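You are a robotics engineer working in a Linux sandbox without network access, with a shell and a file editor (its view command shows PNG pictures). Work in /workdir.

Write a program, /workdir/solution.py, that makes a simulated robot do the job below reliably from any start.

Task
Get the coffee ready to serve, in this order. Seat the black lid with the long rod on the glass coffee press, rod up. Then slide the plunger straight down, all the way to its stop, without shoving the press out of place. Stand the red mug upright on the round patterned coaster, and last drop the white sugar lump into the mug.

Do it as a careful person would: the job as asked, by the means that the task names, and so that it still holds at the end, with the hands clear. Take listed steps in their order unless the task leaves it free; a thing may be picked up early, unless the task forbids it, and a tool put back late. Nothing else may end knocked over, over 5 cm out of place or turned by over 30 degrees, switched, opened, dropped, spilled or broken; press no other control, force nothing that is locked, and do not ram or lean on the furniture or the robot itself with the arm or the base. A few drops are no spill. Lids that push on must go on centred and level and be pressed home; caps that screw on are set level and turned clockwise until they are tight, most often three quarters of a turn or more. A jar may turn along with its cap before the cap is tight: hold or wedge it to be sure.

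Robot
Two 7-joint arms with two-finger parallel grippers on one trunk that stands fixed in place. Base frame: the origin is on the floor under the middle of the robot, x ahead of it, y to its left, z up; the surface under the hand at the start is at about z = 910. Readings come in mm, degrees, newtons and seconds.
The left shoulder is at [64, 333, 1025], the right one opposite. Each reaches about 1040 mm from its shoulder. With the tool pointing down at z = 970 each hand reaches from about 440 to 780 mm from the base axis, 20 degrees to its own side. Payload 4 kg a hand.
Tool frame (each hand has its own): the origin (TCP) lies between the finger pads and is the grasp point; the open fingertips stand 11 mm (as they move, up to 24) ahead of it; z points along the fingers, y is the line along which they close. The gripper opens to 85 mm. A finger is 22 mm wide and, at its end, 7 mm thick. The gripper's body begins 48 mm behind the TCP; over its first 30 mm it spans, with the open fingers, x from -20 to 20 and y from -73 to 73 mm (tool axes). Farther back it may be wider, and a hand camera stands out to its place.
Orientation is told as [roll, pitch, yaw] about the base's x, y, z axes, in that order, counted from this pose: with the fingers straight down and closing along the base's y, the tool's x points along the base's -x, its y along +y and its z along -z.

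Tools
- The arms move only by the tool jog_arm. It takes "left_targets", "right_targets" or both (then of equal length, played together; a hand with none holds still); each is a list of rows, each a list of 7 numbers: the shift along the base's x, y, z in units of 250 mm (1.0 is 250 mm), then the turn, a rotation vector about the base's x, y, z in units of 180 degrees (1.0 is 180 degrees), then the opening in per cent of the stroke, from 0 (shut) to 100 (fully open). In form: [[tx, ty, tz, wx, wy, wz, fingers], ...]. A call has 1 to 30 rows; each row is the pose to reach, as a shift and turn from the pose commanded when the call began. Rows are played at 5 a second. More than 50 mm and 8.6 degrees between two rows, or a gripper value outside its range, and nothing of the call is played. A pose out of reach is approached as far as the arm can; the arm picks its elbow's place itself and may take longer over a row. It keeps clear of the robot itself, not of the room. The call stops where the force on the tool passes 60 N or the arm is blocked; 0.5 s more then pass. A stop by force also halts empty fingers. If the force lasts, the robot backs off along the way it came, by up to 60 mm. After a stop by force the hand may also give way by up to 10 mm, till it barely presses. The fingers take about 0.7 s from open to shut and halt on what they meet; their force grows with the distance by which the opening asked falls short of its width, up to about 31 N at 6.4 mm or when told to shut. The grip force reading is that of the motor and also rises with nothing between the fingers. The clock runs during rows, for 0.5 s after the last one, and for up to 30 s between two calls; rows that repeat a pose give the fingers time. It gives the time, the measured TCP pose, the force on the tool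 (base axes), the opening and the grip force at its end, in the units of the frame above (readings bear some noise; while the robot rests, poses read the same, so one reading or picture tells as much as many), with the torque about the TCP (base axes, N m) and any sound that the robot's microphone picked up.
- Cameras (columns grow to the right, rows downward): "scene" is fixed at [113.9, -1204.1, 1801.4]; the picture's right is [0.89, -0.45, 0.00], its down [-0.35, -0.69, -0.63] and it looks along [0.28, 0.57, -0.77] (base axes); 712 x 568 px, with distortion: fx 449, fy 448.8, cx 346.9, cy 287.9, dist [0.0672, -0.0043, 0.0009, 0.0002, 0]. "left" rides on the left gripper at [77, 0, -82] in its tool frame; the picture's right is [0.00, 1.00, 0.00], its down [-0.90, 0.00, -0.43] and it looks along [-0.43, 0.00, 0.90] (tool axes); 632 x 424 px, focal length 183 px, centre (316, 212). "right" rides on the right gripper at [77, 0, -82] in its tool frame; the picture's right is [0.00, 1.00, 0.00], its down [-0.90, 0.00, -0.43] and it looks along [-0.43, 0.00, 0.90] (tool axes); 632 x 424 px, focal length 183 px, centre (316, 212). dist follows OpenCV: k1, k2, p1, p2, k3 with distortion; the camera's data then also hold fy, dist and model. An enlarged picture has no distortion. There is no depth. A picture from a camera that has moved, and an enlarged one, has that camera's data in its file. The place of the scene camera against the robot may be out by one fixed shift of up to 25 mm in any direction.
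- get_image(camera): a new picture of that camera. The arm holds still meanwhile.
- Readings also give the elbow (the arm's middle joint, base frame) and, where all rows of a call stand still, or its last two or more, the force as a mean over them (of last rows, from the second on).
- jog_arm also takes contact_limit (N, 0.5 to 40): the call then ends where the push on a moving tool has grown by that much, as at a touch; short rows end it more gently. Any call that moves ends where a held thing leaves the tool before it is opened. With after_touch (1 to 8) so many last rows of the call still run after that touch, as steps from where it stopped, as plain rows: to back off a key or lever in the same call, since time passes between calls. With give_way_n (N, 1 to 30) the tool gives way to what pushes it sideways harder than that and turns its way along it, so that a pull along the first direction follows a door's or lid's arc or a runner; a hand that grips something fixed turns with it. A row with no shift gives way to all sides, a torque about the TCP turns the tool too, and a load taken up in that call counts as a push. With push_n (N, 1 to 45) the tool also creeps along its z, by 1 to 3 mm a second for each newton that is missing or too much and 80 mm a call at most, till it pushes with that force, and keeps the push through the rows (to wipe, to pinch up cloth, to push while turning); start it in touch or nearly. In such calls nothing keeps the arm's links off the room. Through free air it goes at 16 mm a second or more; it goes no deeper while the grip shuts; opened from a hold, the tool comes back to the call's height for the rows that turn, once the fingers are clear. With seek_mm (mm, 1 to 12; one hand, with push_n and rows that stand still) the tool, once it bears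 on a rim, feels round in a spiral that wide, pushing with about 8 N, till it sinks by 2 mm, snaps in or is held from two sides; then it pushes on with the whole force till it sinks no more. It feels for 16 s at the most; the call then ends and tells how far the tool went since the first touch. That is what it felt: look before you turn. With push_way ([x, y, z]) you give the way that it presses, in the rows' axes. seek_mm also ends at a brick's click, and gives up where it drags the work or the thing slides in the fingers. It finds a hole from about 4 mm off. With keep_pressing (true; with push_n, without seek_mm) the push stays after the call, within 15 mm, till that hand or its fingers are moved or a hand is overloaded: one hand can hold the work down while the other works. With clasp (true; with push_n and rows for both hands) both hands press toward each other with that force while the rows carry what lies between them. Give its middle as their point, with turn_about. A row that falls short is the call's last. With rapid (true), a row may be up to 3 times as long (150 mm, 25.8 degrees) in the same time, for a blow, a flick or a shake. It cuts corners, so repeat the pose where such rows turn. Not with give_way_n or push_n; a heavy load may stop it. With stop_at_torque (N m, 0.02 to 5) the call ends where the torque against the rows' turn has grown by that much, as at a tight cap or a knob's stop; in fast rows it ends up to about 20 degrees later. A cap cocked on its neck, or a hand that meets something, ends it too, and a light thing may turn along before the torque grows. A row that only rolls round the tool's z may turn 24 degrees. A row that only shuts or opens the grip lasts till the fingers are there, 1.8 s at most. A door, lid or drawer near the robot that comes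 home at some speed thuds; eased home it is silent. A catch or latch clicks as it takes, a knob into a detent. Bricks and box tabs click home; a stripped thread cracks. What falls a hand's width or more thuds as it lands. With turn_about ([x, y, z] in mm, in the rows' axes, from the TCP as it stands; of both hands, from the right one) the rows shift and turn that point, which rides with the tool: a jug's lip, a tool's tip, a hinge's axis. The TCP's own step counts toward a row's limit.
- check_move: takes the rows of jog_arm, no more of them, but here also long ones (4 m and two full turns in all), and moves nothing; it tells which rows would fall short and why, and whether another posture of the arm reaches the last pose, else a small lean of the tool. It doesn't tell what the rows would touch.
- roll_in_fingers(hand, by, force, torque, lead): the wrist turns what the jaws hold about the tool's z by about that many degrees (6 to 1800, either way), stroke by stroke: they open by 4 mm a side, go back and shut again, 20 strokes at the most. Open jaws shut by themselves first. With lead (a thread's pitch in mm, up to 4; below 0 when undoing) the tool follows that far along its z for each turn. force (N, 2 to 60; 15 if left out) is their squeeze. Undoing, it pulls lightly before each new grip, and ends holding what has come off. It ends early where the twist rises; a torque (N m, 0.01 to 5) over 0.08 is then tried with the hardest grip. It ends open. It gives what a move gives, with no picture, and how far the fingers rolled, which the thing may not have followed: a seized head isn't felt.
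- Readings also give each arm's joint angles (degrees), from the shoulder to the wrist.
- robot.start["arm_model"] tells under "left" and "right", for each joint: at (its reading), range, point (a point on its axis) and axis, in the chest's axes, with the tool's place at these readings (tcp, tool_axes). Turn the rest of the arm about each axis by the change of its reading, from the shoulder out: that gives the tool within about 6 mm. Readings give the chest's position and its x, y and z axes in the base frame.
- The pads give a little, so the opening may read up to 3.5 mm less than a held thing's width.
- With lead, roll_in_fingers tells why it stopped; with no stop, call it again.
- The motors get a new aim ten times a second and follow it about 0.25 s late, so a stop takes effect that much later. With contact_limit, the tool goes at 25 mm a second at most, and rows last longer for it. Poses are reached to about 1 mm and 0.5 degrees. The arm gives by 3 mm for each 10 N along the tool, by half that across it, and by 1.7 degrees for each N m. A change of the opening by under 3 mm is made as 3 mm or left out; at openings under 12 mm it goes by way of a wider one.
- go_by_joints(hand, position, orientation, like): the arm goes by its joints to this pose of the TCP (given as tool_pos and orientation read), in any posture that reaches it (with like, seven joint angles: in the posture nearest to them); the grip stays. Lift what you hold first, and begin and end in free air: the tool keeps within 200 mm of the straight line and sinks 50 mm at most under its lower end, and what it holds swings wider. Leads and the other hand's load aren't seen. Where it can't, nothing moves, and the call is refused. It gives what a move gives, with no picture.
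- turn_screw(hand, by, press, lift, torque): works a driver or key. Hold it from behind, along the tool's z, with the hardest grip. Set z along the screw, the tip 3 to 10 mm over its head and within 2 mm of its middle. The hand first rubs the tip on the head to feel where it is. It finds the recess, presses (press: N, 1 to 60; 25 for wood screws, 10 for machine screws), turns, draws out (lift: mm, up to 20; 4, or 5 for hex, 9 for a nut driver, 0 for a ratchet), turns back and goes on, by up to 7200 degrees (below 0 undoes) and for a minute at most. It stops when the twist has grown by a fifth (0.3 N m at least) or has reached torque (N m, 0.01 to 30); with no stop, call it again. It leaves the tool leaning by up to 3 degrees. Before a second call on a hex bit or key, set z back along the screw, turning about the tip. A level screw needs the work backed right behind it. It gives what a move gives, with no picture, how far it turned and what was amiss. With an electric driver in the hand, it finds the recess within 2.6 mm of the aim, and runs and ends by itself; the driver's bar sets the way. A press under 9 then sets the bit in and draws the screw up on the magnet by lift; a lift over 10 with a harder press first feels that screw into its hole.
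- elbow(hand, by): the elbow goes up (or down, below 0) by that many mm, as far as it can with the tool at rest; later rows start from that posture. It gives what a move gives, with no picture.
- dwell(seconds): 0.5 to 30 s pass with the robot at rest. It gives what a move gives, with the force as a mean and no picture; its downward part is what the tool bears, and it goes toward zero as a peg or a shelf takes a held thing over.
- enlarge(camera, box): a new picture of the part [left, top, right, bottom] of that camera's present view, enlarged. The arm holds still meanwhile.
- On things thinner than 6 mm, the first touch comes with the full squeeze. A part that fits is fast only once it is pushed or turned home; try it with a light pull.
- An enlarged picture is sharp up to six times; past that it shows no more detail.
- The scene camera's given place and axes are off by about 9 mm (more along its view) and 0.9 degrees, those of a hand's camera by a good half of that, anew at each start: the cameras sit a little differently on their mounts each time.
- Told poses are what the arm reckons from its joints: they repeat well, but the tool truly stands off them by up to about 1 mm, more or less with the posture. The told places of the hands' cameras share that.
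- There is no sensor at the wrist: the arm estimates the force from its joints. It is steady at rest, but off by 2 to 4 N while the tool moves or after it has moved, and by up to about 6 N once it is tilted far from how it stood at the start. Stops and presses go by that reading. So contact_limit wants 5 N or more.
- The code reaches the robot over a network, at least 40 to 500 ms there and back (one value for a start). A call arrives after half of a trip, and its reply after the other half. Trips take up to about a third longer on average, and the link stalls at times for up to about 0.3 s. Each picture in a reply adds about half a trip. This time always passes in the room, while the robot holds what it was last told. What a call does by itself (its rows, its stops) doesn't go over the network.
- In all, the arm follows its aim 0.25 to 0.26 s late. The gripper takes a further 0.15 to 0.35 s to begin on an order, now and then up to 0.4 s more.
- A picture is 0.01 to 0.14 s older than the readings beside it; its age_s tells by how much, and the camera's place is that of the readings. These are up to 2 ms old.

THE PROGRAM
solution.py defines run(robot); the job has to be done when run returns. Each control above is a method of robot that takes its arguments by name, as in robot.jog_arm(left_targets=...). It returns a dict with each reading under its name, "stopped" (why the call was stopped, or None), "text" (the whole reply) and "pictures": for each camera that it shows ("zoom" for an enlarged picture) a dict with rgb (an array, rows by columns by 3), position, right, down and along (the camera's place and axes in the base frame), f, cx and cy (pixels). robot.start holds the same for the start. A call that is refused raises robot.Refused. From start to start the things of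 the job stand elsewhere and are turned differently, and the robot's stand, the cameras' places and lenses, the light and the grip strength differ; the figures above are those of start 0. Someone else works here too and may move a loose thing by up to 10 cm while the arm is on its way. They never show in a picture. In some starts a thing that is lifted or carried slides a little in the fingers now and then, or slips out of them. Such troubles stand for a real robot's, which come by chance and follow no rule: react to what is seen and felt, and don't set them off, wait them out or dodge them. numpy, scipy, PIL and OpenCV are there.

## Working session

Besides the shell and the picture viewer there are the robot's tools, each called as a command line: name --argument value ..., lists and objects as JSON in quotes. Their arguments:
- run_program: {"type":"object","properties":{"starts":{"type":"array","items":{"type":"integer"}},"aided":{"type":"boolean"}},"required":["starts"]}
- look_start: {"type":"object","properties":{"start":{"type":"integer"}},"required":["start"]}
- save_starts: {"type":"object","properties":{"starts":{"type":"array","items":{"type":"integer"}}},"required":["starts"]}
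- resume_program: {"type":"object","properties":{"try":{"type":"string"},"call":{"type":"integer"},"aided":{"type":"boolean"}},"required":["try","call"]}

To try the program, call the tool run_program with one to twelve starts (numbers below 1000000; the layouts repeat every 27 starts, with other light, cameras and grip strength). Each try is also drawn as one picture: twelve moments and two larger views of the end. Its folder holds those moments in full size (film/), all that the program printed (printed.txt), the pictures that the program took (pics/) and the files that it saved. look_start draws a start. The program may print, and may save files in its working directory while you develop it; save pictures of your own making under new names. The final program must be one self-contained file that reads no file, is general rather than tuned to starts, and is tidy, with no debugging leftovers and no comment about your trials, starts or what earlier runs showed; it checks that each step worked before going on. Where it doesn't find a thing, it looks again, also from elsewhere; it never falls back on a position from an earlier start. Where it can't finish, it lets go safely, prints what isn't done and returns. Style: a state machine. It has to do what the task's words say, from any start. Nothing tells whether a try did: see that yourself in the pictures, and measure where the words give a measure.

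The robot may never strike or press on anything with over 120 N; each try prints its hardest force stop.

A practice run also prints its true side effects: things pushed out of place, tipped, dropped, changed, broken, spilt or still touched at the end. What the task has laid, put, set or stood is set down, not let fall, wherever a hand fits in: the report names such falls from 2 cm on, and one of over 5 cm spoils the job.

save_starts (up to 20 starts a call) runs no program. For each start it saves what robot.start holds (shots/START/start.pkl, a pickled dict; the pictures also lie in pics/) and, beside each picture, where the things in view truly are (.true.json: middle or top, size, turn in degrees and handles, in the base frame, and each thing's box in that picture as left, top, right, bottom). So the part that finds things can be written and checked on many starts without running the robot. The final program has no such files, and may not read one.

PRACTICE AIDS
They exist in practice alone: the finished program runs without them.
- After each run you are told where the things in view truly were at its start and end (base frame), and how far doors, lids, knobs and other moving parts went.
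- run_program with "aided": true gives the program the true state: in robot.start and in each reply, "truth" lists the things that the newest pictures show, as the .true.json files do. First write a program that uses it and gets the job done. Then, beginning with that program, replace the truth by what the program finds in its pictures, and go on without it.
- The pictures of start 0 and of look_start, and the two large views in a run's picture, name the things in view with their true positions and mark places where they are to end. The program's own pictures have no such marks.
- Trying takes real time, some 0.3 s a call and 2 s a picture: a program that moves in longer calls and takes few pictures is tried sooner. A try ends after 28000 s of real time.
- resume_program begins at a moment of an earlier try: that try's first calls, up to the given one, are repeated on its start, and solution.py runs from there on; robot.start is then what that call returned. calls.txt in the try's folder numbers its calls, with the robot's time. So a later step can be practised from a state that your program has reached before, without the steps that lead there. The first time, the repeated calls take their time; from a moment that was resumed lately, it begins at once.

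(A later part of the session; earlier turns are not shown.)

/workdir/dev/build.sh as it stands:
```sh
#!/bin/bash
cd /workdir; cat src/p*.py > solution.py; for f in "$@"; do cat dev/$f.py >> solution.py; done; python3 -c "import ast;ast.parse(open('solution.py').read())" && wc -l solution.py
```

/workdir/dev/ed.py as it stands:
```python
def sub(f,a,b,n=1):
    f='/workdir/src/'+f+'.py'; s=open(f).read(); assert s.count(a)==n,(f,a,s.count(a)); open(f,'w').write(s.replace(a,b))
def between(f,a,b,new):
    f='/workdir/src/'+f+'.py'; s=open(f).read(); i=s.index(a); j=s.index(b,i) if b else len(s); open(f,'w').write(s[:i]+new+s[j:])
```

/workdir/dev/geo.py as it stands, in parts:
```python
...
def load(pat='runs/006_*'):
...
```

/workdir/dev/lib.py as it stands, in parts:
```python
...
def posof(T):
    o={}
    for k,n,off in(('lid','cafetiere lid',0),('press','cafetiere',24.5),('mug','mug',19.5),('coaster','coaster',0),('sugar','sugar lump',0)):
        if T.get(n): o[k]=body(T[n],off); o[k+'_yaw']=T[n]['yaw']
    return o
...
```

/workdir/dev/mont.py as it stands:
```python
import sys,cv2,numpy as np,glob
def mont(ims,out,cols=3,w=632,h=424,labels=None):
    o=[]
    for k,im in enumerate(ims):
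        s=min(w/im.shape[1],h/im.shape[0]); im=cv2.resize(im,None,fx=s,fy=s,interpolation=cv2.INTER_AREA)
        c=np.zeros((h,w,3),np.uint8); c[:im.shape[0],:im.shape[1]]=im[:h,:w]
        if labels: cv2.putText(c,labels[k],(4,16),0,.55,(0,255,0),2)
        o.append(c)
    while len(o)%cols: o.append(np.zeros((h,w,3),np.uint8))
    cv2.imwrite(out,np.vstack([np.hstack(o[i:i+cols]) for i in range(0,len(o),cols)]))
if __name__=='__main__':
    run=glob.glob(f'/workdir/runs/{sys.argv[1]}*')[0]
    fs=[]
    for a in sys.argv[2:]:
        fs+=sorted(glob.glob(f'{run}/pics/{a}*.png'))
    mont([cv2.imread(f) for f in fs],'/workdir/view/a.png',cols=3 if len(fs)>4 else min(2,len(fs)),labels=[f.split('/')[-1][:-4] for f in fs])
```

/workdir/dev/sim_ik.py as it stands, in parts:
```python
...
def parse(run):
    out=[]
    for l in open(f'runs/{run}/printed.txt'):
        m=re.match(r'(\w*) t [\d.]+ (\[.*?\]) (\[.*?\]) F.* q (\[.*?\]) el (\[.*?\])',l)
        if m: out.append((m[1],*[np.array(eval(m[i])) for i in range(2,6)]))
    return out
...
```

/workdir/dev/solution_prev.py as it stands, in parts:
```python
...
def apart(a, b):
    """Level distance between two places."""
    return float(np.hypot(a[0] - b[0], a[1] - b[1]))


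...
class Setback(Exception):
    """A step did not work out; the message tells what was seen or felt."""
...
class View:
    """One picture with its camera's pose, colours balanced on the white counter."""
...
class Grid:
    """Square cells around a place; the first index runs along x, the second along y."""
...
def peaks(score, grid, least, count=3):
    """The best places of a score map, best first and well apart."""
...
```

```bash
cd /workdir && awk '/== pick_mug/{p=1} p' runs/037_start114/log.txt | grep -v route | cut -c1-150 | head -40
```

```text
228 == pick_mug
232     jog [ 480.1  502.7 1188.4] F [-1. -2.  1.] w 85.3 q [  3   7   3  85  36  79 -77]  
234     jog [ 616.8  491.1 1141.7] F [-0. -2.  1.] w 85.3 q [  0  17   1  82  35  58 -64]  
237     jog [ 754.5  478.7 1094.2] F [-0. -2.  2.] w 85.3 q [ -8  30  -5  73  30  41 -42]  
238     go_ [ 754.8  479.  1095. ] F [-1. -2.  1.] w 85.3 q [  3  30  14  72  14  40 -31]  
241     jog [ 891.5  467.7 1047.8] F [-0. -2.  1.] w 85.3 q [-12  48  -5  50   6  37  -3]  
241 pic 41 [ 891.5  467.7 1047.8    9.2   45.3] f183 q0.99
241 measure coaster True [885.6 464.7 910. ] err [0.6 0.7]
244     jog [ 789.9  419.9 1068.2] F [-0. -1.  1.] w 85.3 q [-10  33  -6  70   6  37  -3]  
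246     jog [ 688.3  372.6 1089.2] F [ 0. -1.  2.] w 85.3 q [-10  21  -8  84   5  41  -3]  
246 pic 42 [ 688.3  372.6 1089.2    3.6   35.2] f183 q0.99
246 measure mug True [704.3 372.4 910. ] err [-0.7  0.6]
248     jog [ 704.3  373.1 1057.1] F [-1. -1.  0.] w 85.3 q [-13  23 -11  90   3  28   3]  
249     go_ [ 704.2  371.8 1056.3] F [-1. -2.  0.] w 85.3 q [-6 22 -1 91 -7 28 11]  
249 pic 43 [ 704.2  371.8 1056.3   -0.4   40. ] f183 q0.99
249 measure mug True [704.4 372.1 910. ] err [-0.6  0.2]
249 TRUTH moved mug [705.  371.8 955. ] -> [773.8 379.2 955. ]
252     jog [ 704.5  372.2 1031. ] F [-1. -1.  1.] w 85.3 q [-7 24 -2 93 -8 24 12]  
255     jog [704.8 372.2 986.5] F [-1. -3.  2.] w 85.3 q [-8 27 -3 98 -8 16 13] 8 
255 pic 44 [704.8 372.2 986.5  -0.4  40. ] f183 q0.99
255 SETBACK the mug is not between the fingers
255 == recover
257     jog [704.8 372.2 986.5] F [-1. -3.  2.] w 85.3 q [-8 27 -3 98 -8 16 13]  
260     jog [ 704.7  372.1 1086.5] F [-2. -1. -0.] w 85.3 q [-6 21 -1 87 -6 33 10]  
260 == pick_mug
262     jog [ 668.6  370.2 1093.7] F [-0. -1.  2.] w 85.3 q [-2 23  3 74 -2 58  2]  
262 pic 45 [ 668.6  370.2 1093.7    3.5   25.1] f183 q0.99
262 measure mug True [773.5 380.3 910. ] err [-0.3  1. ]
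266     jog [ 773.5  380.6 1056.6] F [-1. -2.  2.] w 85.3 q [-16  33 -10  73 -14  37  29]  
266 pic 46 [ 773.5  380.6 1056.6  -12.    39.9] f183 q0.99
266 measure mug True [773.2 380.2 910. ] err [-0.6  1. ]
268     jog [ 773.3  380.5 1030.6] F [-1. -1.  2.] w 85.3 q [-17  34 -11  76 -14  34  31]  
271     jog [773.6 380.1 986. ] F [-0. -1.  1.] w 85.3 q [-18  37 -12  80 -15  27  34] 8 
271 pic 47 [773.6 380.1 986.  -12.4  39.9] f183 q0.99
274     jog [773.5 379.7 986.4] F [-1. -2.  4.] w 80.8 q [-18  37 -13  80 -15  27  34]  
276     jog [ 773.   380.1 1025.7] F [ 0. -2. -4.] w 80.8 q [-17  34 -11  77 -14  32  32]  
276 == place_mug
279     jog [ 743.3  442.  1026.3] F [ 0. -3. -2.] w 80.8 q [-5 29  8 85 -9 27  7]  
279 pic 48 [ 743.3  442.  1026.3    9.3   39.7] f183 q0.99
279 measure coaster True [885.9 464.3 910. ] err [0.9 0.3]
```

```bash
cd /workdir && cat src/p2.py src/p3.py
```

```text
# ------------------------------------------------------------------ pictures

def sample(image, uv):
    """Image values at pixel coordinates; NaN outside the picture."""
    uv = np.float32(uv - 0.5)
    return cv2.remap(image, uv[..., 0], uv[..., 1], cv2.INTER_LINEAR,
                     borderMode=cv2.BORDER_CONSTANT, borderValue=(np.nan,) * 3)


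def rising_edges(image, uv, normals, reach):
    """The steepest rise within `reach` pixels along each normal: its place and its size."""
    steps = np.arange(-reach - 1.5, reach + 1.51, 0.5)
    profile = sample(image, uv[:, None] + steps[:, None] * normals[:, None])
    rise = np.nan_to_num(profile[:, 4:] - profile[:, :-4])
    rows, best = np.arange(len(uv)), rise[:, 1:-1].argmax(1) + 1
    before, peak, after = rise[rows, best - 1], rise[rows, best], rise[rows, best + 1]
    shift = np.clip(0.5 * (before - after) / np.minimum(before - 2 * peak + after, -1e-6), -1, 1)
    return uv + (steps[best + 2] + 0.5 * shift)[:, None] * normals, peak


def ramp(value, low, high):
    return np.clip((value - low) / (high - low), 0, 1)


class Mount:
    """Where the hand camera sits on the gripper, measured from the gripper's own outline."""

    ORIGIN = np.array([77.0, 0.0, -81.5])
    AXES = turn([0, -25.5, 0]) @ np.array([[0.0, -1, 0], [1, 0, 0], [0, 0, 1]])
    # Straight edges of one half of the open gripper, in the tool frame.
    EDGES = np.array([[[11.81, -72.66, -54.53], [12.34, -73.67, -42.06]],
                      [[10.10, -48.52, 9.43], [10.04, -43.53, 9.19]],
                      [[7.50, -42.52, 10.57], [-8.50, -42.64, 10.45]],
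                      [[-11.17, -43.10, 5.30], [-11.37, -43.13, -22.70]],
                      [[9.76, -13.03, -48.02], [9.58, -7.93, -47.97]],
                      [[9.85, -5.19, -48.83], [9.95, -0.17, -50.17]]])

    def __init__(self):
        self.offset = np.zeros(6)
        self.brightest = 0.0
        self.quality = 0.0

    def pose(self, offset=None):
        offset = self.offset if offset is None else offset
        return self.ORIGIN + offset[:3], self.AXES @ turn(offset[3:])

    def project(self, picture, points, offset=None):
        origin, axes = self.pose(offset)
        local = (points - origin) @ axes
        return [picture["cx"], picture["cy"]] + picture["f"] * local[..., :2] / local[..., 2:]

    def calibrate(self, picture):
        """Refit with one more picture of the open gripper. The dark fingers stay where they
        are while the background changes, so the brightest of all pictures shows them best."""
        self.brightest = np.maximum(self.brightest, np.float32(picture["rgb"]).mean(2) / 255)
        ends = np.concatenate([self.EDGES, self.EDGES[:, ::-1] * [1, -1, 1]])
        points = np.linspace(ends[:, 0], ends[:, 1], 8, axis=1)

        def outline(offset):
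            uv = self.project(picture, points, offset)
            along = uv[:, -1] - uv[:, 0]
            normals = along[:, ::-1] * [1, -1] / np.linalg.norm(along, axis=1, keepdims=True)
            return uv.reshape(-1, 2), np.repeat(normals, 8, 0)

        def misfit(offset):
            uv, normals = outline(offset)
            gaps = ((found - uv) * normals).sum(1) * (rise > 0.06)
            return np.r_[gaps / 0.3, offset[:3] / 5, offset[3:] / 0.5]

        shifts = np.array(list(product(np.arange(-15, 15.1, 1.25), repeat=3)))
        uv = self.project(picture, points.reshape(-1, 3) - shifts[:, None], np.zeros(6))
        step = 2.5 * outline(np.zeros(6))[1]
        contrast = sample(self.brightest, uv + step) - sample(self.brightest, uv - step)
        best = np.nan_to_num(contrast).clip(-0.2, 0.2).sum(1).argmax()
        self.offset = np.r_[shifts[best], 0, 0, 0]
        for reach in (5, 3, 2, 1.5):
            found, rise = rising_edges(self.brightest, *outline(self.offset), reach)
            fit = least_squares(misfit, self.offset, loss="cauchy", f_scale=reach)
            self.offset = fit.x
        self.quality = np.mean((rise > 0.06) & (np.abs(fit.fun[:-6]) < 2))
        if self.quality < 0.5:
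            self.offset = np.zeros(6)

    def hidden(self, picture, opening):
        """Mask of the pixels that the gripper covers."""
        half = np.array([[14, -73, -66], [14, -75, -35], [14, -56, -24], [11, -52, 11],
                         [11, -42, 11], [-11, -42, 11], [-11, -42, -26], [-13, -33, -42],
                         [10, -15, -47]], float)
        half[1:8] += np.array([0, 0.5, 0.15]) * (STROKE - opening)
        uv = self.project(picture, np.concatenate([half, half[::-1] * [1, -1, 1]]))
        mask = np.zeros(picture["rgb"].shape[:2], np.uint8)
        cv2.fillPoly(mask, [np.int32(np.concatenate([uv, uv[[-1, 0]] + [0, 2000]]))], 1)
        return cv2.dilate(mask, np.ones((7, 7), np.uint8)) > 0


class View:
    """One picture with its camera's pose, colours balanced on the white counter."""

    def __init__(self, picture, mount=None, tool=None, opening=STROKE):
        self.picture, self.mount, self.tool = picture, mount, tool
        self.f, self.centre = picture["f"], np.array([picture["cx"], picture["cy"]])
        rgb = np.float32(picture["rgb"]) / 255
        if np.any(picture.get("dist", 0)):
            lens = np.array([[self.f, 0, self.centre[0]], [0, self.f, self.centre[1]], [0, 0, 1]])
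            given = lens.copy()
            given[1, 1] = picture.get("fy", self.f)
            rgb = cv2.undistort(rgb, given, np.array(picture["dist"], float), None, lens)
        self.covered = mount.hidden(picture, opening) if mount else np.zeros(rgb.shape[:2], bool)

        soft = cv2.GaussianBlur(rgb, (0, 0), 1.2)
        grey = soft.mean(2)
        slope = np.hypot(*np.gradient(grey)) / (grey + 0.05)
        plain = (cv2.blur(slope, (9, 9)) < 0.015) & (soft.min(2) > 0.6 * soft.max(2))
        plain &= grey > 0.6 * np.percentile(grey, 97)
        white = np.median(soft[plain] if plain.any() else soft.reshape(-1, 3), 0)
        r, g, b = np.moveaxis(rgb / white, 2, 0)
        self.light = (r + g + b) / 3
        self.red = (r - g) / (r + 0.1)
        self.yellow = (g - b) / (r + 0.1)

        glare = soft.min(2) > 0.8
        soft /= white
        bare = (soft.mean(2) > 0.45) & (glare | (soft.min(2) > 0.8 * soft.max(2))) & (slope < 0.07)
        bare = cv2.morphologyEx(np.uint8(bare & ~self.covered), cv2.MORPH_OPEN, np.ones((5, 5)))
        labels = ndimage.label(bare)[0]
        areas = np.bincount(labels.ravel(), plain.ravel()) * (np.arange(labels.max() + 1) > 0)
        self.bare = np.float32(areas[labels] > 0.15 * areas.max())

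    def pose(self):
        if self.mount is None:
            axes = np.column_stack([self.picture[k] for k in ("right", "down", "along")])
            return np.array(self.picture["position"], float), axes
        (place, axes), (origin, camera) = self.tool, self.mount.pose()
        return place + axes @ origin, axes @ camera

    def project(self, points):
        origin, axes = self.pose()
        local = (points - origin) @ axes
        return self.centre + self.f * local[..., :2] / np.maximum(local[..., 2:], 1e-2)

    def on_plane(self, uv, z):
        origin, axes = self.pose()
        rays = np.insert((uv - self.centre) / self.f, 2, 1.0, -1) @ axes.T
        return origin + rays * (z - origin[2]) / rays[..., 2:]

    def disc(self, middle, radius):
        """Mask of the pixels that look through a level disc."""
        pixels = np.moveaxis(np.indices(self.light.shape)[::-1], 0, -1)
        return np.linalg.norm(self.on_plane(pixels, middle[2]) - middle, axis=-1) < radius

    def plan(self, image, grid, z):
        """An image as it lies on the level plane z, over a grid; NaN where it is not seen."""
        seen = np.where(self.covered, np.nan, image).astype(np.float32)
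        return sample(seen, self.project(grid.points(z)))


class Grid:
    """Square cells around a place; the first index runs along x, the second along y."""

    def __init__(self, middle, half, cell):
        self.cell = cell
        self.corner = np.array(middle[:2], float) - half
        steps = np.arange(0, 2 * half + cell / 2, cell)
        self.xy = self.corner + np.stack(np.meshgrid(steps, steps, indexing="ij"), -1)

    def points(self, z):
        return np.insert(self.xy, 2, z, -1)

    def distance(self, place):
        return np.linalg.norm(self.xy - place[:2], axis=-1)

    def ring_mean(self, plan, inner, outer):
        """Mean of a plan over a ring around each cell; NaN where most of the ring is unseen."""
        radius = Grid((0, 0), np.ceil(outer / self.cell) * self.cell, self.cell).distance([0, 0])
        kernel = np.float32((radius >= inner) & (radius <= outer))
        total, share = (cv2.filter2D(np.float32(layer), -1, kernel / kernel.sum(),
                                     borderType=cv2.BORDER_CONSTANT)
                        for layer in (np.nan_to_num(plan), np.isfinite(plan)))
        return np.where(share > 0.55, total / np.maximum(share, 0.1), np.nan)


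# ------------------------------------------------------------------ finding things
# A *_score function rates every cell of a grid from 0 to 1 as the place of that thing.

def darkness(view):
    return ramp(view.light, 0.55, 0.35) * ramp(view.red, 0.4, 0.25)


def mug_colour(view):
    return ramp(view.red, 0.1, 0.25) * ramp(view.yellow - 0.45 * view.red, 0.06, 0.0)


def sharpness(image, blur):
    """Large at sharp edges, small on soft shadows."""
    return np.abs(ndimage.gaussian_filter(image, blur) - ndimage.gaussian_filter(image, 2.6 * blur))


def over_views(scores):
    """Mean over the views that show a cell, a little lower where few of them do."""
    return np.nansum(scores, 0) / (np.isfinite(scores).sum(0) + 0.05 * len(scores))


def bare_in_any(views, grid, z=COUNTER):
    return np.max([np.nan_to_num(view.plan(view.bare, grid, z)) for view in views], 0)


def lid_score(views, grid):
    z, scores = COUNTER + LID_BRIM, []
    for view in views:
        dark = view.plan(darkness(view), grid, z)
        halo = grid.ring_mean(view.plan(view.bare, grid, z), 58, 68)
        scores.append(ramp(grid.ring_mean(dark, 0, 45), 0.5, 0.95) * ramp(halo, 0.2, 0.7)
                      * ramp(grid.ring_mean(dark, 56, 72), 0.55, 0.2))
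    return over_views(scores)


def press_score(views, grid):
    """The glass looks different from every side, but it always hides a round patch."""
    bare = bare_in_any(views, grid)
    grey = over_views([grid.ring_mean(view.plan(ramp(view.red, 0.25, 0.12), grid, z), 0, 36)
                       for view in views for z in (COUNTER + 15, COUNTER + 60)])
    low = grid.ring_mean(bare_in_any(views, grid, COUNTER + 120), 0, 44)
    hugged = grid.ring_mean(bare, 53, 59) - 3 * grid.ring_mean(bare, 0, 46)
    return ramp(hugged, 0.1, 0.7) * ramp(grey, 0.5, 0.8) * ramp(low, 0.4, 0.1)


def band_score(views, grid):
    """From nearly overhead the press shows as a black band within pale glass."""
    scores = []
    for view in views:
        black = view.plan(ramp(view.light, 0.35, 0.15), grid, COUNTER + BAND_TOP)
        band = grid.ring_mean(black, 42, 47) - grid.ring_mean(black, 49, 55)
        scores.append(ramp(band, 0.1, 0.5) * ramp(grid.ring_mean(black, 0, 40), 0.3, 0.6))
    return over_views(scores)


def mug_score(views, grid):
    z, scores = COUNTER + MUG_HEIGHT, []
    for view in views:
        red = cv2.dilate(mug_colour(view), np.ones((3, 3)))
        pale = ramp(view.red, 0.25, 0.12) * ramp(view.light, 0.12, 0.25)
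        rim = grid.ring_mean(view.plan(red, grid, z), 36, 42)
        inside = grid.ring_mean(view.plan(pale, grid, z), 0, 32)
        halo = grid.ring_mean(view.plan(view.bare, grid, z), 50, 80)
        scores.append(ramp(rim, 0.3, 0.9) * ramp(inside, 0.6, 0.95) * ramp(halo, 0.02, 0.25))
    return over_views(scores)


def coaster_score(views, grid):
    """A flower: a pink heart within orange petals within a pale border."""
    z, scores = COUNTER + COASTER_HEIGHT, []
    for view in views:
        red, yellow = view.plan(view.red, grid, z), view.plan(view.yellow, grid, z)
        heart = grid.ring_mean(red - yellow, 0, 9) - grid.ring_mean(red - yellow, 16, 25)
        petals = grid.ring_mean(red + yellow, 14, 25) - grid.ring_mean(red + yellow, 38, 44)
        halo = grid.ring_mean(view.plan(view.bare, grid, z), 56, 68)
        scores.append(ramp(heart, 0.02, 0.2) * ramp(petals, 0.05, 0.3) * ramp(halo, 0.1, 0.6))
    return over_views(scores)


def sugar_score(views, grid):
    """A small pale island of sharp edges on the smooth counter."""
    z, scores = COUNTER + SUGAR_HEIGHT / 2, []
    for view in views:
        edges = view.plan(sharpness(np.log(view.light + 0.05), 0.7), grid, z)
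        island = grid.ring_mean(edges, 0, 12) / (grid.ring_mean(edges, 17, 23) + 0.002)
        other = np.maximum(darkness(view), ramp(np.abs(view.red) + np.abs(view.yellow), 0.15, 0.3))
        pale = ramp(grid.ring_mean(view.plan(other, grid, z), 0, 18), 0.15, 0.04)
        scores.append(ramp(np.log(island + 1e-3), 0.1, 2) * pale)
    return over_views(scores) * ramp(grid.ring_mean(bare_in_any(views, grid), 16, 26), 0.5, 0.8)


def peaks(score, grid, least, count=3):
    """The best places of a score map, best first and well apart."""
    score, places = np.nan_to_num(score), []
    while len(places) < count and score.max() >= least:
        near = grid.distance(grid.xy[np.unravel_index(score.argmax(), score.shape)])
        top = (near < 15) & (score > 0.9 * score.max())
        places.append(grid.xy[top].mean(0))
        score = np.where(near < 60, 0, score)
    return places


Circle = namedtuple("Circle", "centre support")


def fit_circle(view, image, centre, radius, reach, rise=0.08, any_height=False):
    """Fit a level circle across which `image` rises outward, within `reach` mm of a guess.

    Its height is kept as guessed unless `any_height` asks for it from the apparent size.
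    The support is the share of the circle's unhidden part that lies on such an edge.
    """
    spokes = unit(np.arange(0.0, 360.0, 3.0))
    image = np.where(view.covered, np.nan, image).astype(np.float32)
    guess = np.array(centre, float)
    free = [1, 1, any_height]

    def outline(shift):
        uv = view.project(guess + shift * free + radius * spokes)
        outward = view.project(guess + shift * free + (radius + 1) * spokes) - uv
        scale = np.linalg.norm(outward, axis=1)
        return uv, outward / scale[:, None], scale

    def gaps(shift):
        uv, normals, scale = outline(shift)
        return ((found - uv) * normals).sum(1) / scale * (size > rise)

    shift = np.zeros(3)
    for width in (reach, reach / 2, 1.5, 1.0):
        uv, normals, scale = outline(shift)
        pixels = np.clip(round(width * np.median(scale)), 1.5, 60)
        found, size = rising_edges(image, uv, normals, pixels)
        shift = least_squares(lambda s: np.r_[gaps(s), s / 100], shift,
                              loss="cauchy", f_scale=max(0.3, width / 5)).x
    seen = np.isfinite(sample(image, uv[None])[0]).sum()
    on_edge = ((size > rise) & (np.abs(gaps(shift)) < 1.0)).sum()
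    return Circle(guess + shift * free, on_edge / max(seen, 0.4 * len(spokes)))


def handle_bearing(views, base):
    """The way that the handle points from the axis of the mug that stands on `base`."""
    bearings = np.arange(-180.0, 180.0, 2.0)
    loop = np.array([[52, 74], [60, 73], [68, 68], [73, 58], [74, 48], [73, 38], [68, 26]])
    points = base + unit(bearings)[:, None] * loop[:, :1] + UP * loop[:, 1:]
    aside = 13 * unit(bearings + 90)[:, None]
    scores = []
    for view in views:
        red = np.where(view.covered, np.nan, mug_colour(view)).astype(np.float32)
        on, left, right = (sample(red, view.project(points + k * aside)) for k in (0, 1, -1))
        scores.append(np.nan_to_num(on - (left + right) / 2).mean(1))
    score = ndimage.gaussian_filter1d(np.mean(scores, 0), 1.5, mode="wrap")
    return bearings[score.argmax()], score.max()


def press_handle_marks(view, press):
    """How clearly the tip of the press's black handle shows at each bearing; NaN if hidden."""
    light = np.where(view.covered, np.nan, np.log(view.light + 0.05)).astype(np.float32)
    bearings = np.arange(360.0)[:, None]
    out, aside = np.array([[75, 0], [82, 0], [78, 9], [78, -9], [93, 0]]).T[..., None]
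    points = out * unit(bearings) + aside * unit(bearings + 90)
    levels = sample(light, view.project(at_height(press, COUNTER + BAND_TOP) + points))
    return levels[:, 2:].min(1) - levels[:, :2].max(1)


Lump = namedtuple("Lump", "centre bearing")


def fit_lump(view, place, reach, wanted=True):
    """The top of the lump, flat or on its side, within `reach` mm of a place at its height.

    Only the `wanted` pixels count. It must have four sharp sides and no detail on or around it.
    """
    grid, stamp = Grid(place, reach + 24, 0.5), Grid((0, 0), 12, 0.5).xy
    light = view.plan(np.where(wanted, np.log(view.light + 0.05), np.nan), grid, place[2])
    slopes = np.nan_to_num(np.stack(np.gradient(ndimage.gaussian_filter(light, 1, radius=2)), -1))
    slopes -= ndimage.gaussian_filter(slopes, (4, 4, 0))
    contrast, centre, faces = 0.0, place, 0.0
    for angle, depth in product(np.arange(0.0, 180.0, 4.0), (SUGAR_WIDTH, SUGAR_HEIGHT)):
        score = grid.distance(place) < reach
        for side, (size, length) in enumerate([(SUGAR_WIDTH, depth), (depth, SUGAR_WIDTH)] * 2):
            out, along = unit(angle + 90 * side)[:2], unit(angle + 90 * side + 90)[:2]
            line = np.exp(-(2 * stamp @ out - size) ** 2) * (np.abs(stamp @ along) < length / 2 - 1)
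            edge = np.abs(cv2.filter2D(slopes @ out, -1, line / line.sum()))
            score = score * (6 * edge + 0.01) ** 0.25
        if score.max() > contrast:
            cell = np.unravel_index(score.argmax(), score.shape)
            contrast, centre, faces = score.max(), at_height(grid.xy[cell], place[2]), angle
    detail, away = np.nan_to_num(sharpness(light, 1.1)), grid.distance(centre)
    roughness = max(detail[away < 4].mean(), np.median(detail[(away > 16) & (away < 24)]))
    return Lump(centre, faces) if contrast > max(0.1, 15 * roughness) else None
```

```bash
cd /workdir && dev/build.sh && awk 'length>100' solution.py | wc -l && grep -n -E "open\(|truth|pickle|imwrite|import " solution.py && python3 - <<'EOF'
import ast,re
s=open('solution.py').read(); t=ast.parse(s)
names=set()
for n in ast.walk(t):
    if isinstance(n,(ast.FunctionDef,ast.ClassDef)): names.add(n.name)
    if isinstance(n,ast.Name) and isinstance(n.ctx,ast.Store): names.add(n.id)
    if isinstance(n,ast.Attribute) and isinstance(n.ctx,ast.Store): names.add(n.attr)
    if isinstance(n,ast.arg): names.add(n.arg)
print([n for n in sorted(names) if len(re.findall(r'\b'+n+r'\b',s))<2])
EOF
```

```text
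1505 solution.py
0
5:from collections import Counter, namedtuple
6:from contextlib import suppress
7:from enum import Enum
8:from itertools import product
10:import cv2
11:import numpy as np
12:from scipy import ndimage
13:from scipy.optimize import least_squares
14:from scipy.spatial.transform import Rotation
['check_mug', 'check_sugar', 'choose_arm', 'drop_sugar', 'get_ready', 'measure_coaster', 'measure_mug', 'measure_press', 'measure_sugar', 'pick_lid', 'pick_mug', 'pick_sugar', 'place_mug', 'plunge', 'seat_lid']
```

```bash
cd /workdir && cat > dev/t29.py <<'EOF'
exec(open('dev/lib.py').read())
grid=Grid([0,0,1025],1200,4)
for s in range(0,40):
    d=pickle.load(open(f'shots/{s}/start.pkl','rb'))
    T=posof({t['name']:t for t in json.load(open(f'shots/{s}/pics/000_scene.true.json'))['things']})
    out=[]
    for cam in('scene','left','right'):
        v=[View(d['pictures'][cam])]
        for n,sc in(('mug',mug_score),('coaster',coaster_score)):
            m=np.nan_to_num(sc(v,grid))*(grid.xy[...,0]>150); p=peaks(m,grid,0.7,1)
            out.append(f"{cam[0]}.{n[0]} {m.max():.2f}"+(f"/{apart(p[0],T[n]):.0f}" if p and n in T else ''))
    print(s,' '.join(out))
EOF
python3 dev/t29.py
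```

```text
0 s.m 0.95/40 s.c 0.95/41 l.m 0.13 l.c 0.37 r.m 0.95/20 r.c 0.95/16
1 s.m 0.95/6 s.c 0.95/1 l.m 0.34 l.c 0.95/7 r.m 0.11 r.c 0.18
2 s.m 0.95/20 s.c 0.95/14 l.m 0.17 l.c 0.28 r.m 0.37 r.c 0.95/5
3 s.m 0.95/10 s.c 0.95/7 l.m 0.16 l.c 0.43 r.m 0.12 r.c 0.13
4 s.m 0.95/24 s.c 0.95/22 l.m 0.67 l.c 0.54 r.m 0.86/4 r.c 0.21
5 s.m 0.95/16 s.c 0.95/15 l.m 0.12 l.c 0.34 r.m 0.95/6 r.c 0.27
6 s.m 0.95/14 s.c 0.95/13 l.m 0.55 l.c 0.57 r.m 0.19 r.c 0.11
7 s.m 0.95/24 s.c 0.95/24 l.m 0.28 l.c 0.40 r.m 0.15 r.c 0.13
8 s.m 0.95/15 s.c 0.95/17 l.m 0.25 l.c 0.28 r.m 0.95/2 r.c 0.95/5
9 s.m 0.92/9 s.c 0.95/8 l.m 0.74/5 l.c 0.24 r.m 0.15 r.c 0.13
10 s.m 0.63 s.c 0.95/11 l.m 0.20 l.c 0.37 r.m 0.95/2 r.c 0.95/6
11 s.m 0.95/11 s.c 0.95/11 l.m 0.30 l.c 0.32 r.m 0.95/15 r.c 0.95/20
12 s.m 0.95/41 s.c 0.95/31 l.m 0.23 l.c 0.31 r.m 0.32 r.c 0.95/7
13 s.m 0.95/23 s.c 0.95/26 l.m 0.09 l.c 0.28 r.m 0.15 r.c 0.95/11
14 s.m 0.92/39 s.c 0.95/29 l.m 0.84/11 l.c 0.95/10 r.m 0.39 r.c 0.13
15 s.m 0.90/33 s.c 0.95/26 l.m 0.35 l.c 0.95/9 r.m 0.18 r.c 0.25
16 s.m 0.86/30 s.c 0.95/18 l.m 0.18 l.c 0.33 r.m 0.95/4 r.c 0.95/1
17 s.m 0.95/14 s.c 0.95/18 l.m 0.60 l.c 0.95/12 r.m 0.15 r.c 0.21
18 s.m 0.94/26 s.c 0.95/28 l.m 0.57 l.c 0.95/11 r.m 0.15 r.c 0.15
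19 s.m 0.95/30 s.c 0.95/32 l.m 0.53 l.c 0.95/4 r.m 0.26 r.c 0.95/4
20 s.m 0.95/10 s.c 0.95/5 l.m 0.63 l.c 0.95/5 r.m 0.16 r.c 0.30
21 s.m 0.95/27 s.c 0.95/18 l.m 0.29 l.c 0.29 r.m 0.12 r.c 0.95/9
22 s.m 0.95/17 s.c 0.95/12 l.m 0.24 l.c 0.24 r.m 0.66 r.c 0.95/13
23 s.m 0.95/20 s.c 0.95/28 l.m 0.81/6 l.c 0.95/7 r.m 0.43 r.c 0.58
24 s.m 0.95/28 s.c 0.95/18 l.m 0.47 l.c 0.43 r.m 0.95/2 r.c 0.34
25 s.m 0.75/11 s.c 0.23 l.m 0.29 l.c 0.31 r.m 0.95/7 r.c 0.95/12
26 s.m 0.95/7 s.c 0.95/5 l.m 0.24 l.c 0.40 r.m 0.27 r.c 0.25
27 s.m 0.95/22 s.c 0.95/23 l.m 0.19 l.c 0.33 r.m 0.63 r.c 0.95/22
28 s.m 0.95/7 s.c 0.95/6 l.m 0.28 l.c 0.54 r.m 0.08 r.c 0.18
29 s.m 0.88/33 s.c 0.95/16 l.m 0.27 l.c 0.83/579 r.m 0.22 r.c 0.95/8
30 s.m 0.95/11 s.c 0.95/14 l.m 0.16 l.c 0.44 r.m 0.16 r.c 0.10
31 s.m 0.95/12 s.c 0.95/14 l.m 0.37 l.c 0.49 r.m 0.13 r.c 0.27
32 s.m 0.95/3 s.c 0.95/4 l.m 0.17 l.c 0.30 r.m 0.94/12 r.c 0.95/10
33 s.m 0.67 s.c 0.95/16 l.m 0.46 l.c 0.95/11 r.m 0.85/21 r.c 0.26
34 s.m 0.95/27 s.c 0.95/20 l.m 0.39 l.c 0.73/3 r.m 0.16 r.c 0.16
35 s.m 0.92/13 s.c 0.95/16 l.m 0.12 l.c 0.29 r.m 0.80/9 r.c 0.95/9
36 s.m 0.95/9 s.c 0.95/8 l.m 0.53 l.c 0.22 r.m 0.19 r.c 0.13
37 s.m 0.91/41 s.c 0.95/31 l.m 0.17 l.c 0.21 r.m 0.95/3 r.c 0.95/13
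38 s.m 0.95/20 s.c 0.95/14 l.m 0.24 l.c 0.29 r.m 0.19 r.c 0.95/2
39 s.m 0.95/16 s.c 0.95/7 l.m 0.29 l.c 0.24 r.m 0.30 r.c 0.95/12
```

```bash
cd /workdir && python3 - <<'EOF'
exec(open('dev/ed.py').read())
between('p5','''        scene, seen = self.robot.start["pictures"]["scene"], []''','''        sides = ["left", "right"] if''','''        for camera, least in (("scene", 0.7), ("left", 0.9), ("right", 0.9), ("scene", 0.55)):
            views = [View(self.robot.get_image(camera=camera)["pictures"][camera])]
            seen = [place for score in (mug_score, coaster_score) for place in
                    peaks(score(views, grid) * (grid.xy[..., 0] > 150), grid, least, 1)]
            if seen:
                break
        else:
            raise Setback("no camera shows the mug or the coaster")
''')
EOF
cat > solution.py <<'EOF'
def run(robot):
    p = robot.get_image(camera="scene")["pictures"]["scene"]
    s = robot.start["pictures"]["scene"]
    print({k: (p.get(k), s[k]) for k in s if k != "rgb"})
EOF
sed -n '/def choose_arm/,/return State.GET_READY/p' src/p5.py
```

```text
    def choose_arm(self):
        """See on which side the things stand, and draw the other side's hand out of the way."""
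        grid = Grid(self.robot.start["chest position"], 1200, 4)
        for camera, least in (("scene", 0.7), ("left", 0.9), ("right", 0.9), ("scene", 0.55)):
            views = [View(self.robot.get_image(camera=camera)["pictures"][camera])]
            seen = [place for score in (mug_score, coaster_score) for place in
                    peaks(score(views, grid) * (grid.xy[..., 0] > 150), grid, least, 1)]
            if seen:
                break
        else:
            raise Setback("no camera shows the mug or the coaster")
        sides = ["left", "right"] if seen[0][1] > 0 else ["right", "left"]
        arm, idle = (Arm(self.robot, side) for side in sides)
        self.arm, self.room = arm, Room(arm.shoulder, [arm.shoulder, arm.place, idle.place])
        self.planner = Planner(arm, self.room)
        self.look(self.robot.start["pictures"][arm.side])
        idle.jog(np.array([300, 200 * idle.sign, 1220]), idle.axes, step=45.0)
        outward = arm.outward(np.mean([p for p in seen if apart(p, seen[0]) < 700], 0))
        lookout = at_height(arm.shoulder + 400 * unit(outward), COUNTER + 315)
        self.lookout = pose_of(lookout, outward, 25)
        return State.GET_READY
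```

resume_program --try "037_start110" --call 0 --aided true

```text
refused: call: 1 to 137 in that try
```

resume_program --try "037_start110" --call 1 --aided true

```text
start 110: the program crashed; ended at 4 s after 1 calls; force stops 0; side effects: none; picture: runs/038_start110/film.png
truly, at the start (base frame, mm): cafetiere lid middle [373.0, -305.0, 930.0], turned 170.0 degrees; cafetiere middle [527.0, -271.0, 992.0], turned 60.0 degrees; cafetiere plunger middle [373.0, -305.0, 1002.0], slid to 0.5 (shut 0.0, open 130.0); mug middle [558.0, -694.0, 955.0], turned 168.0 degrees; coaster middle [519.0, -911.0, 913.0], turned 59.0 degrees; sugar lump middle [404.0, -719.0, 916.0], turned 62.0 degrees; pepper mill head middle [638.0, -242.0, 1144.0], turned to 0.0 degrees (shut 0.0, open 360.0); vinegar bottle middle [600.0, -502.0, 1042.0], turned -90.0 degrees; spice jar middle [600.0, -193.0, 952.0], turned -90.0 degrees; oil bottle middle [600.0, -427.0, 1005.0], turned -90.0 degrees; pepper mill middle [638.0, -242.0, 1012.0], turned -90.0 degrees; spice jar middle [630.0, -362.0, 975.0], turned -90.0 degrees; radio middle [780.0, -232.0, 1235.0], turned -90.0 degrees; recipe tin lid middle [785.0, -257.0, 1098.0], turned -90.0 degrees; sauce bottle middle [700.0, -487.0, 1020.0], turned -90.0 degrees
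truly, at the end (base frame, mm): cafetiere lid middle [373.0, -305.0, 930.0], turned 170.0 degrees; cafetiere middle [527.0, -271.0, 992.0], turned 60.0 degrees; cafetiere plunger middle [373.0, -305.0, 1002.0], slid to 0.5 (shut 0.0, open 130.0); mug middle [558.0, -694.0, 955.0], turned 168.0 degrees; coaster middle [519.0, -911.0, 913.0], turned 59.0 degrees; sugar lump middle [404.0, -719.0, 916.0], turned 62.0 degrees; vinegar bottle middle [600.0, -502.0, 1042.0], turned -90.0 degrees; oil bottle middle [600.0, -427.0, 1005.0], turned -90.0 degrees; pepper mill head middle [638.0, -242.0, 1144.0], turned to 0.0 degrees (shut 0.0, open 360.0); spice jar middle [630.0, -362.0, 975.0], turned -90.0 degrees; pepper mill middle [638.0, -242.0, 1012.0], turned -90.0 degrees; sauce bottle middle [700.0, -487.0, 1020.0], turned -90.0 degrees; spice jar middle [600.0, -193.0, 952.0], turned -90.0 degrees
truly, parts that move: cafetiere plunger slides from 0 (shut) to 130 (open) mm: 0.5 at the start, 0.5 to 0.5 on the way, 0.5 at the end; pepper mill head turns from 0 (shut) to 360 (open) degrees: 0 at the start, 0 to 0 on the way, 0 at the end
Traceback (most recent call last):
  File "solution.py", line 3, in run
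    s = robot.start["pictures"]["scene"]
        ~~~~~~~~~~~~~~~~~~~~~~~^^^^^^^^^
KeyError: 'scene'
```

```bash
cd /workdir && cat > solution.py <<'EOF'
def run(robot):
    p = robot.get_image(camera="scene")["pictures"]["scene"]
    print({k: p[k] for k in p if k != "rgb"})
EOF
```

```text
(no output)
```

resume_program --try "037_start110" --call 1 --aided true

```text
start 110: the program ran to its end; ended at 4 s after 1 calls; force stops 0; side effects: none; picture: runs/039_start110/film.png
truly, at the start (base frame, mm): cafetiere lid middle [373.0, -305.0, 930.0], turned 170.0 degrees; cafetiere middle [527.0, -271.0, 992.0], turned 60.0 degrees; cafetiere plunger middle [373.0, -305.0, 1002.0], slid to 0.5 (shut 0.0, open 130.0); mug middle [558.0, -694.0, 955.0], turned 168.0 degrees; coaster middle [519.0, -911.0, 913.0], turned 59.0 degrees; sugar lump middle [404.0, -719.0, 916.0], turned 62.0 degrees; pepper mill head middle [638.0, -242.0, 1144.0], turned to 0.0 degrees (shut 0.0, open 360.0); vinegar bottle middle [600.0, -502.0, 1042.0], turned -90.0 degrees; spice jar middle [600.0, -193.0, 952.0], turned -90.0 degrees; oil bottle middle [600.0, -427.0, 1005.0], turned -90.0 degrees; pepper mill middle [638.0, -242.0, 1012.0], turned -90.0 degrees; spice jar middle [630.0, -362.0, 975.0], turned -90.0 degrees; radio middle [780.0, -232.0, 1235.0], turned -90.0 degrees; recipe tin lid middle [785.0, -257.0, 1098.0], turned -90.0 degrees; sauce bottle middle [700.0, -487.0, 1020.0], turned -90.0 degrees
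truly, at the end (base frame, mm): cafetiere lid middle [373.0, -305.0, 930.0], turned 170.0 degrees; cafetiere middle [527.0, -271.0, 992.0], turned 60.0 degrees; cafetiere plunger middle [373.0, -305.0, 1002.0], slid to 0.5 (shut 0.0, open 130.0); mug middle [558.0, -694.0, 955.0], turned 168.0 degrees; coaster middle [519.0, -911.0, 913.0], turned 59.0 degrees; sugar lump middle [404.0, -719.0, 916.0], turned 62.0 degrees; vinegar bottle middle [600.0, -502.0, 1042.0], turned -90.0 degrees; oil bottle middle [600.0, -427.0, 1005.0], turned -90.0 degrees; pepper mill head middle [638.0, -242.0, 1144.0], turned to 0.0 degrees (shut 0.0, open 360.0); spice jar middle [630.0, -362.0, 975.0], turned -90.0 degrees; pepper mill middle [638.0, -242.0, 1012.0], turned -90.0 degrees; sauce bottle middle [700.0, -487.0, 1020.0], turned -90.0 degrees; spice jar middle [600.0, -193.0, 952.0], turned -90.0 degrees
truly, parts that move: cafetiere plunger slides from 0 (shut) to 130 (open) mm: 0.5 at the start, 0.5 to 0.5 on the way, 0.5 at the end; pepper mill head turns from 0 (shut) to 360 (open) degrees: 0 at the start, 0 to 0 on the way, 0 at the end
{'position': array([-542.2, -791.3, 1942.8]), 'right': array([ 0.2971, -0.9549,  0.    ]), 'down': array([-0.601 , -0.187 , -0.7771]), 'along': array([ 0.742 ,  0.2309, -0.6294]), 'f': 762.8, 'cx': 346.9, 'cy': 287.9, 'fy': 762.5, 'dist': array([ 0.0672, -0.0043,  0.0009,  0.0002,  0.    ]), 'model': 'radial', 'age_s': 0.046}
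```

```bash
cd /workdir && dev/build.sh && awk 'length>100' solution.py | wc -l && tail -5 solution.py && md5sum solution.py
```

```text
1503 solution.py
0
            if isinstance(setback, Missing):
                break
    steps = list(State)
    left = [step.value for step in steps[steps.index(state):-1]]
    print("Not done: " + "; ".join(left) if left else "The coffee is ready.")
c448bf1c9e82b668aa193ed3903c2b7a  solution.py
```

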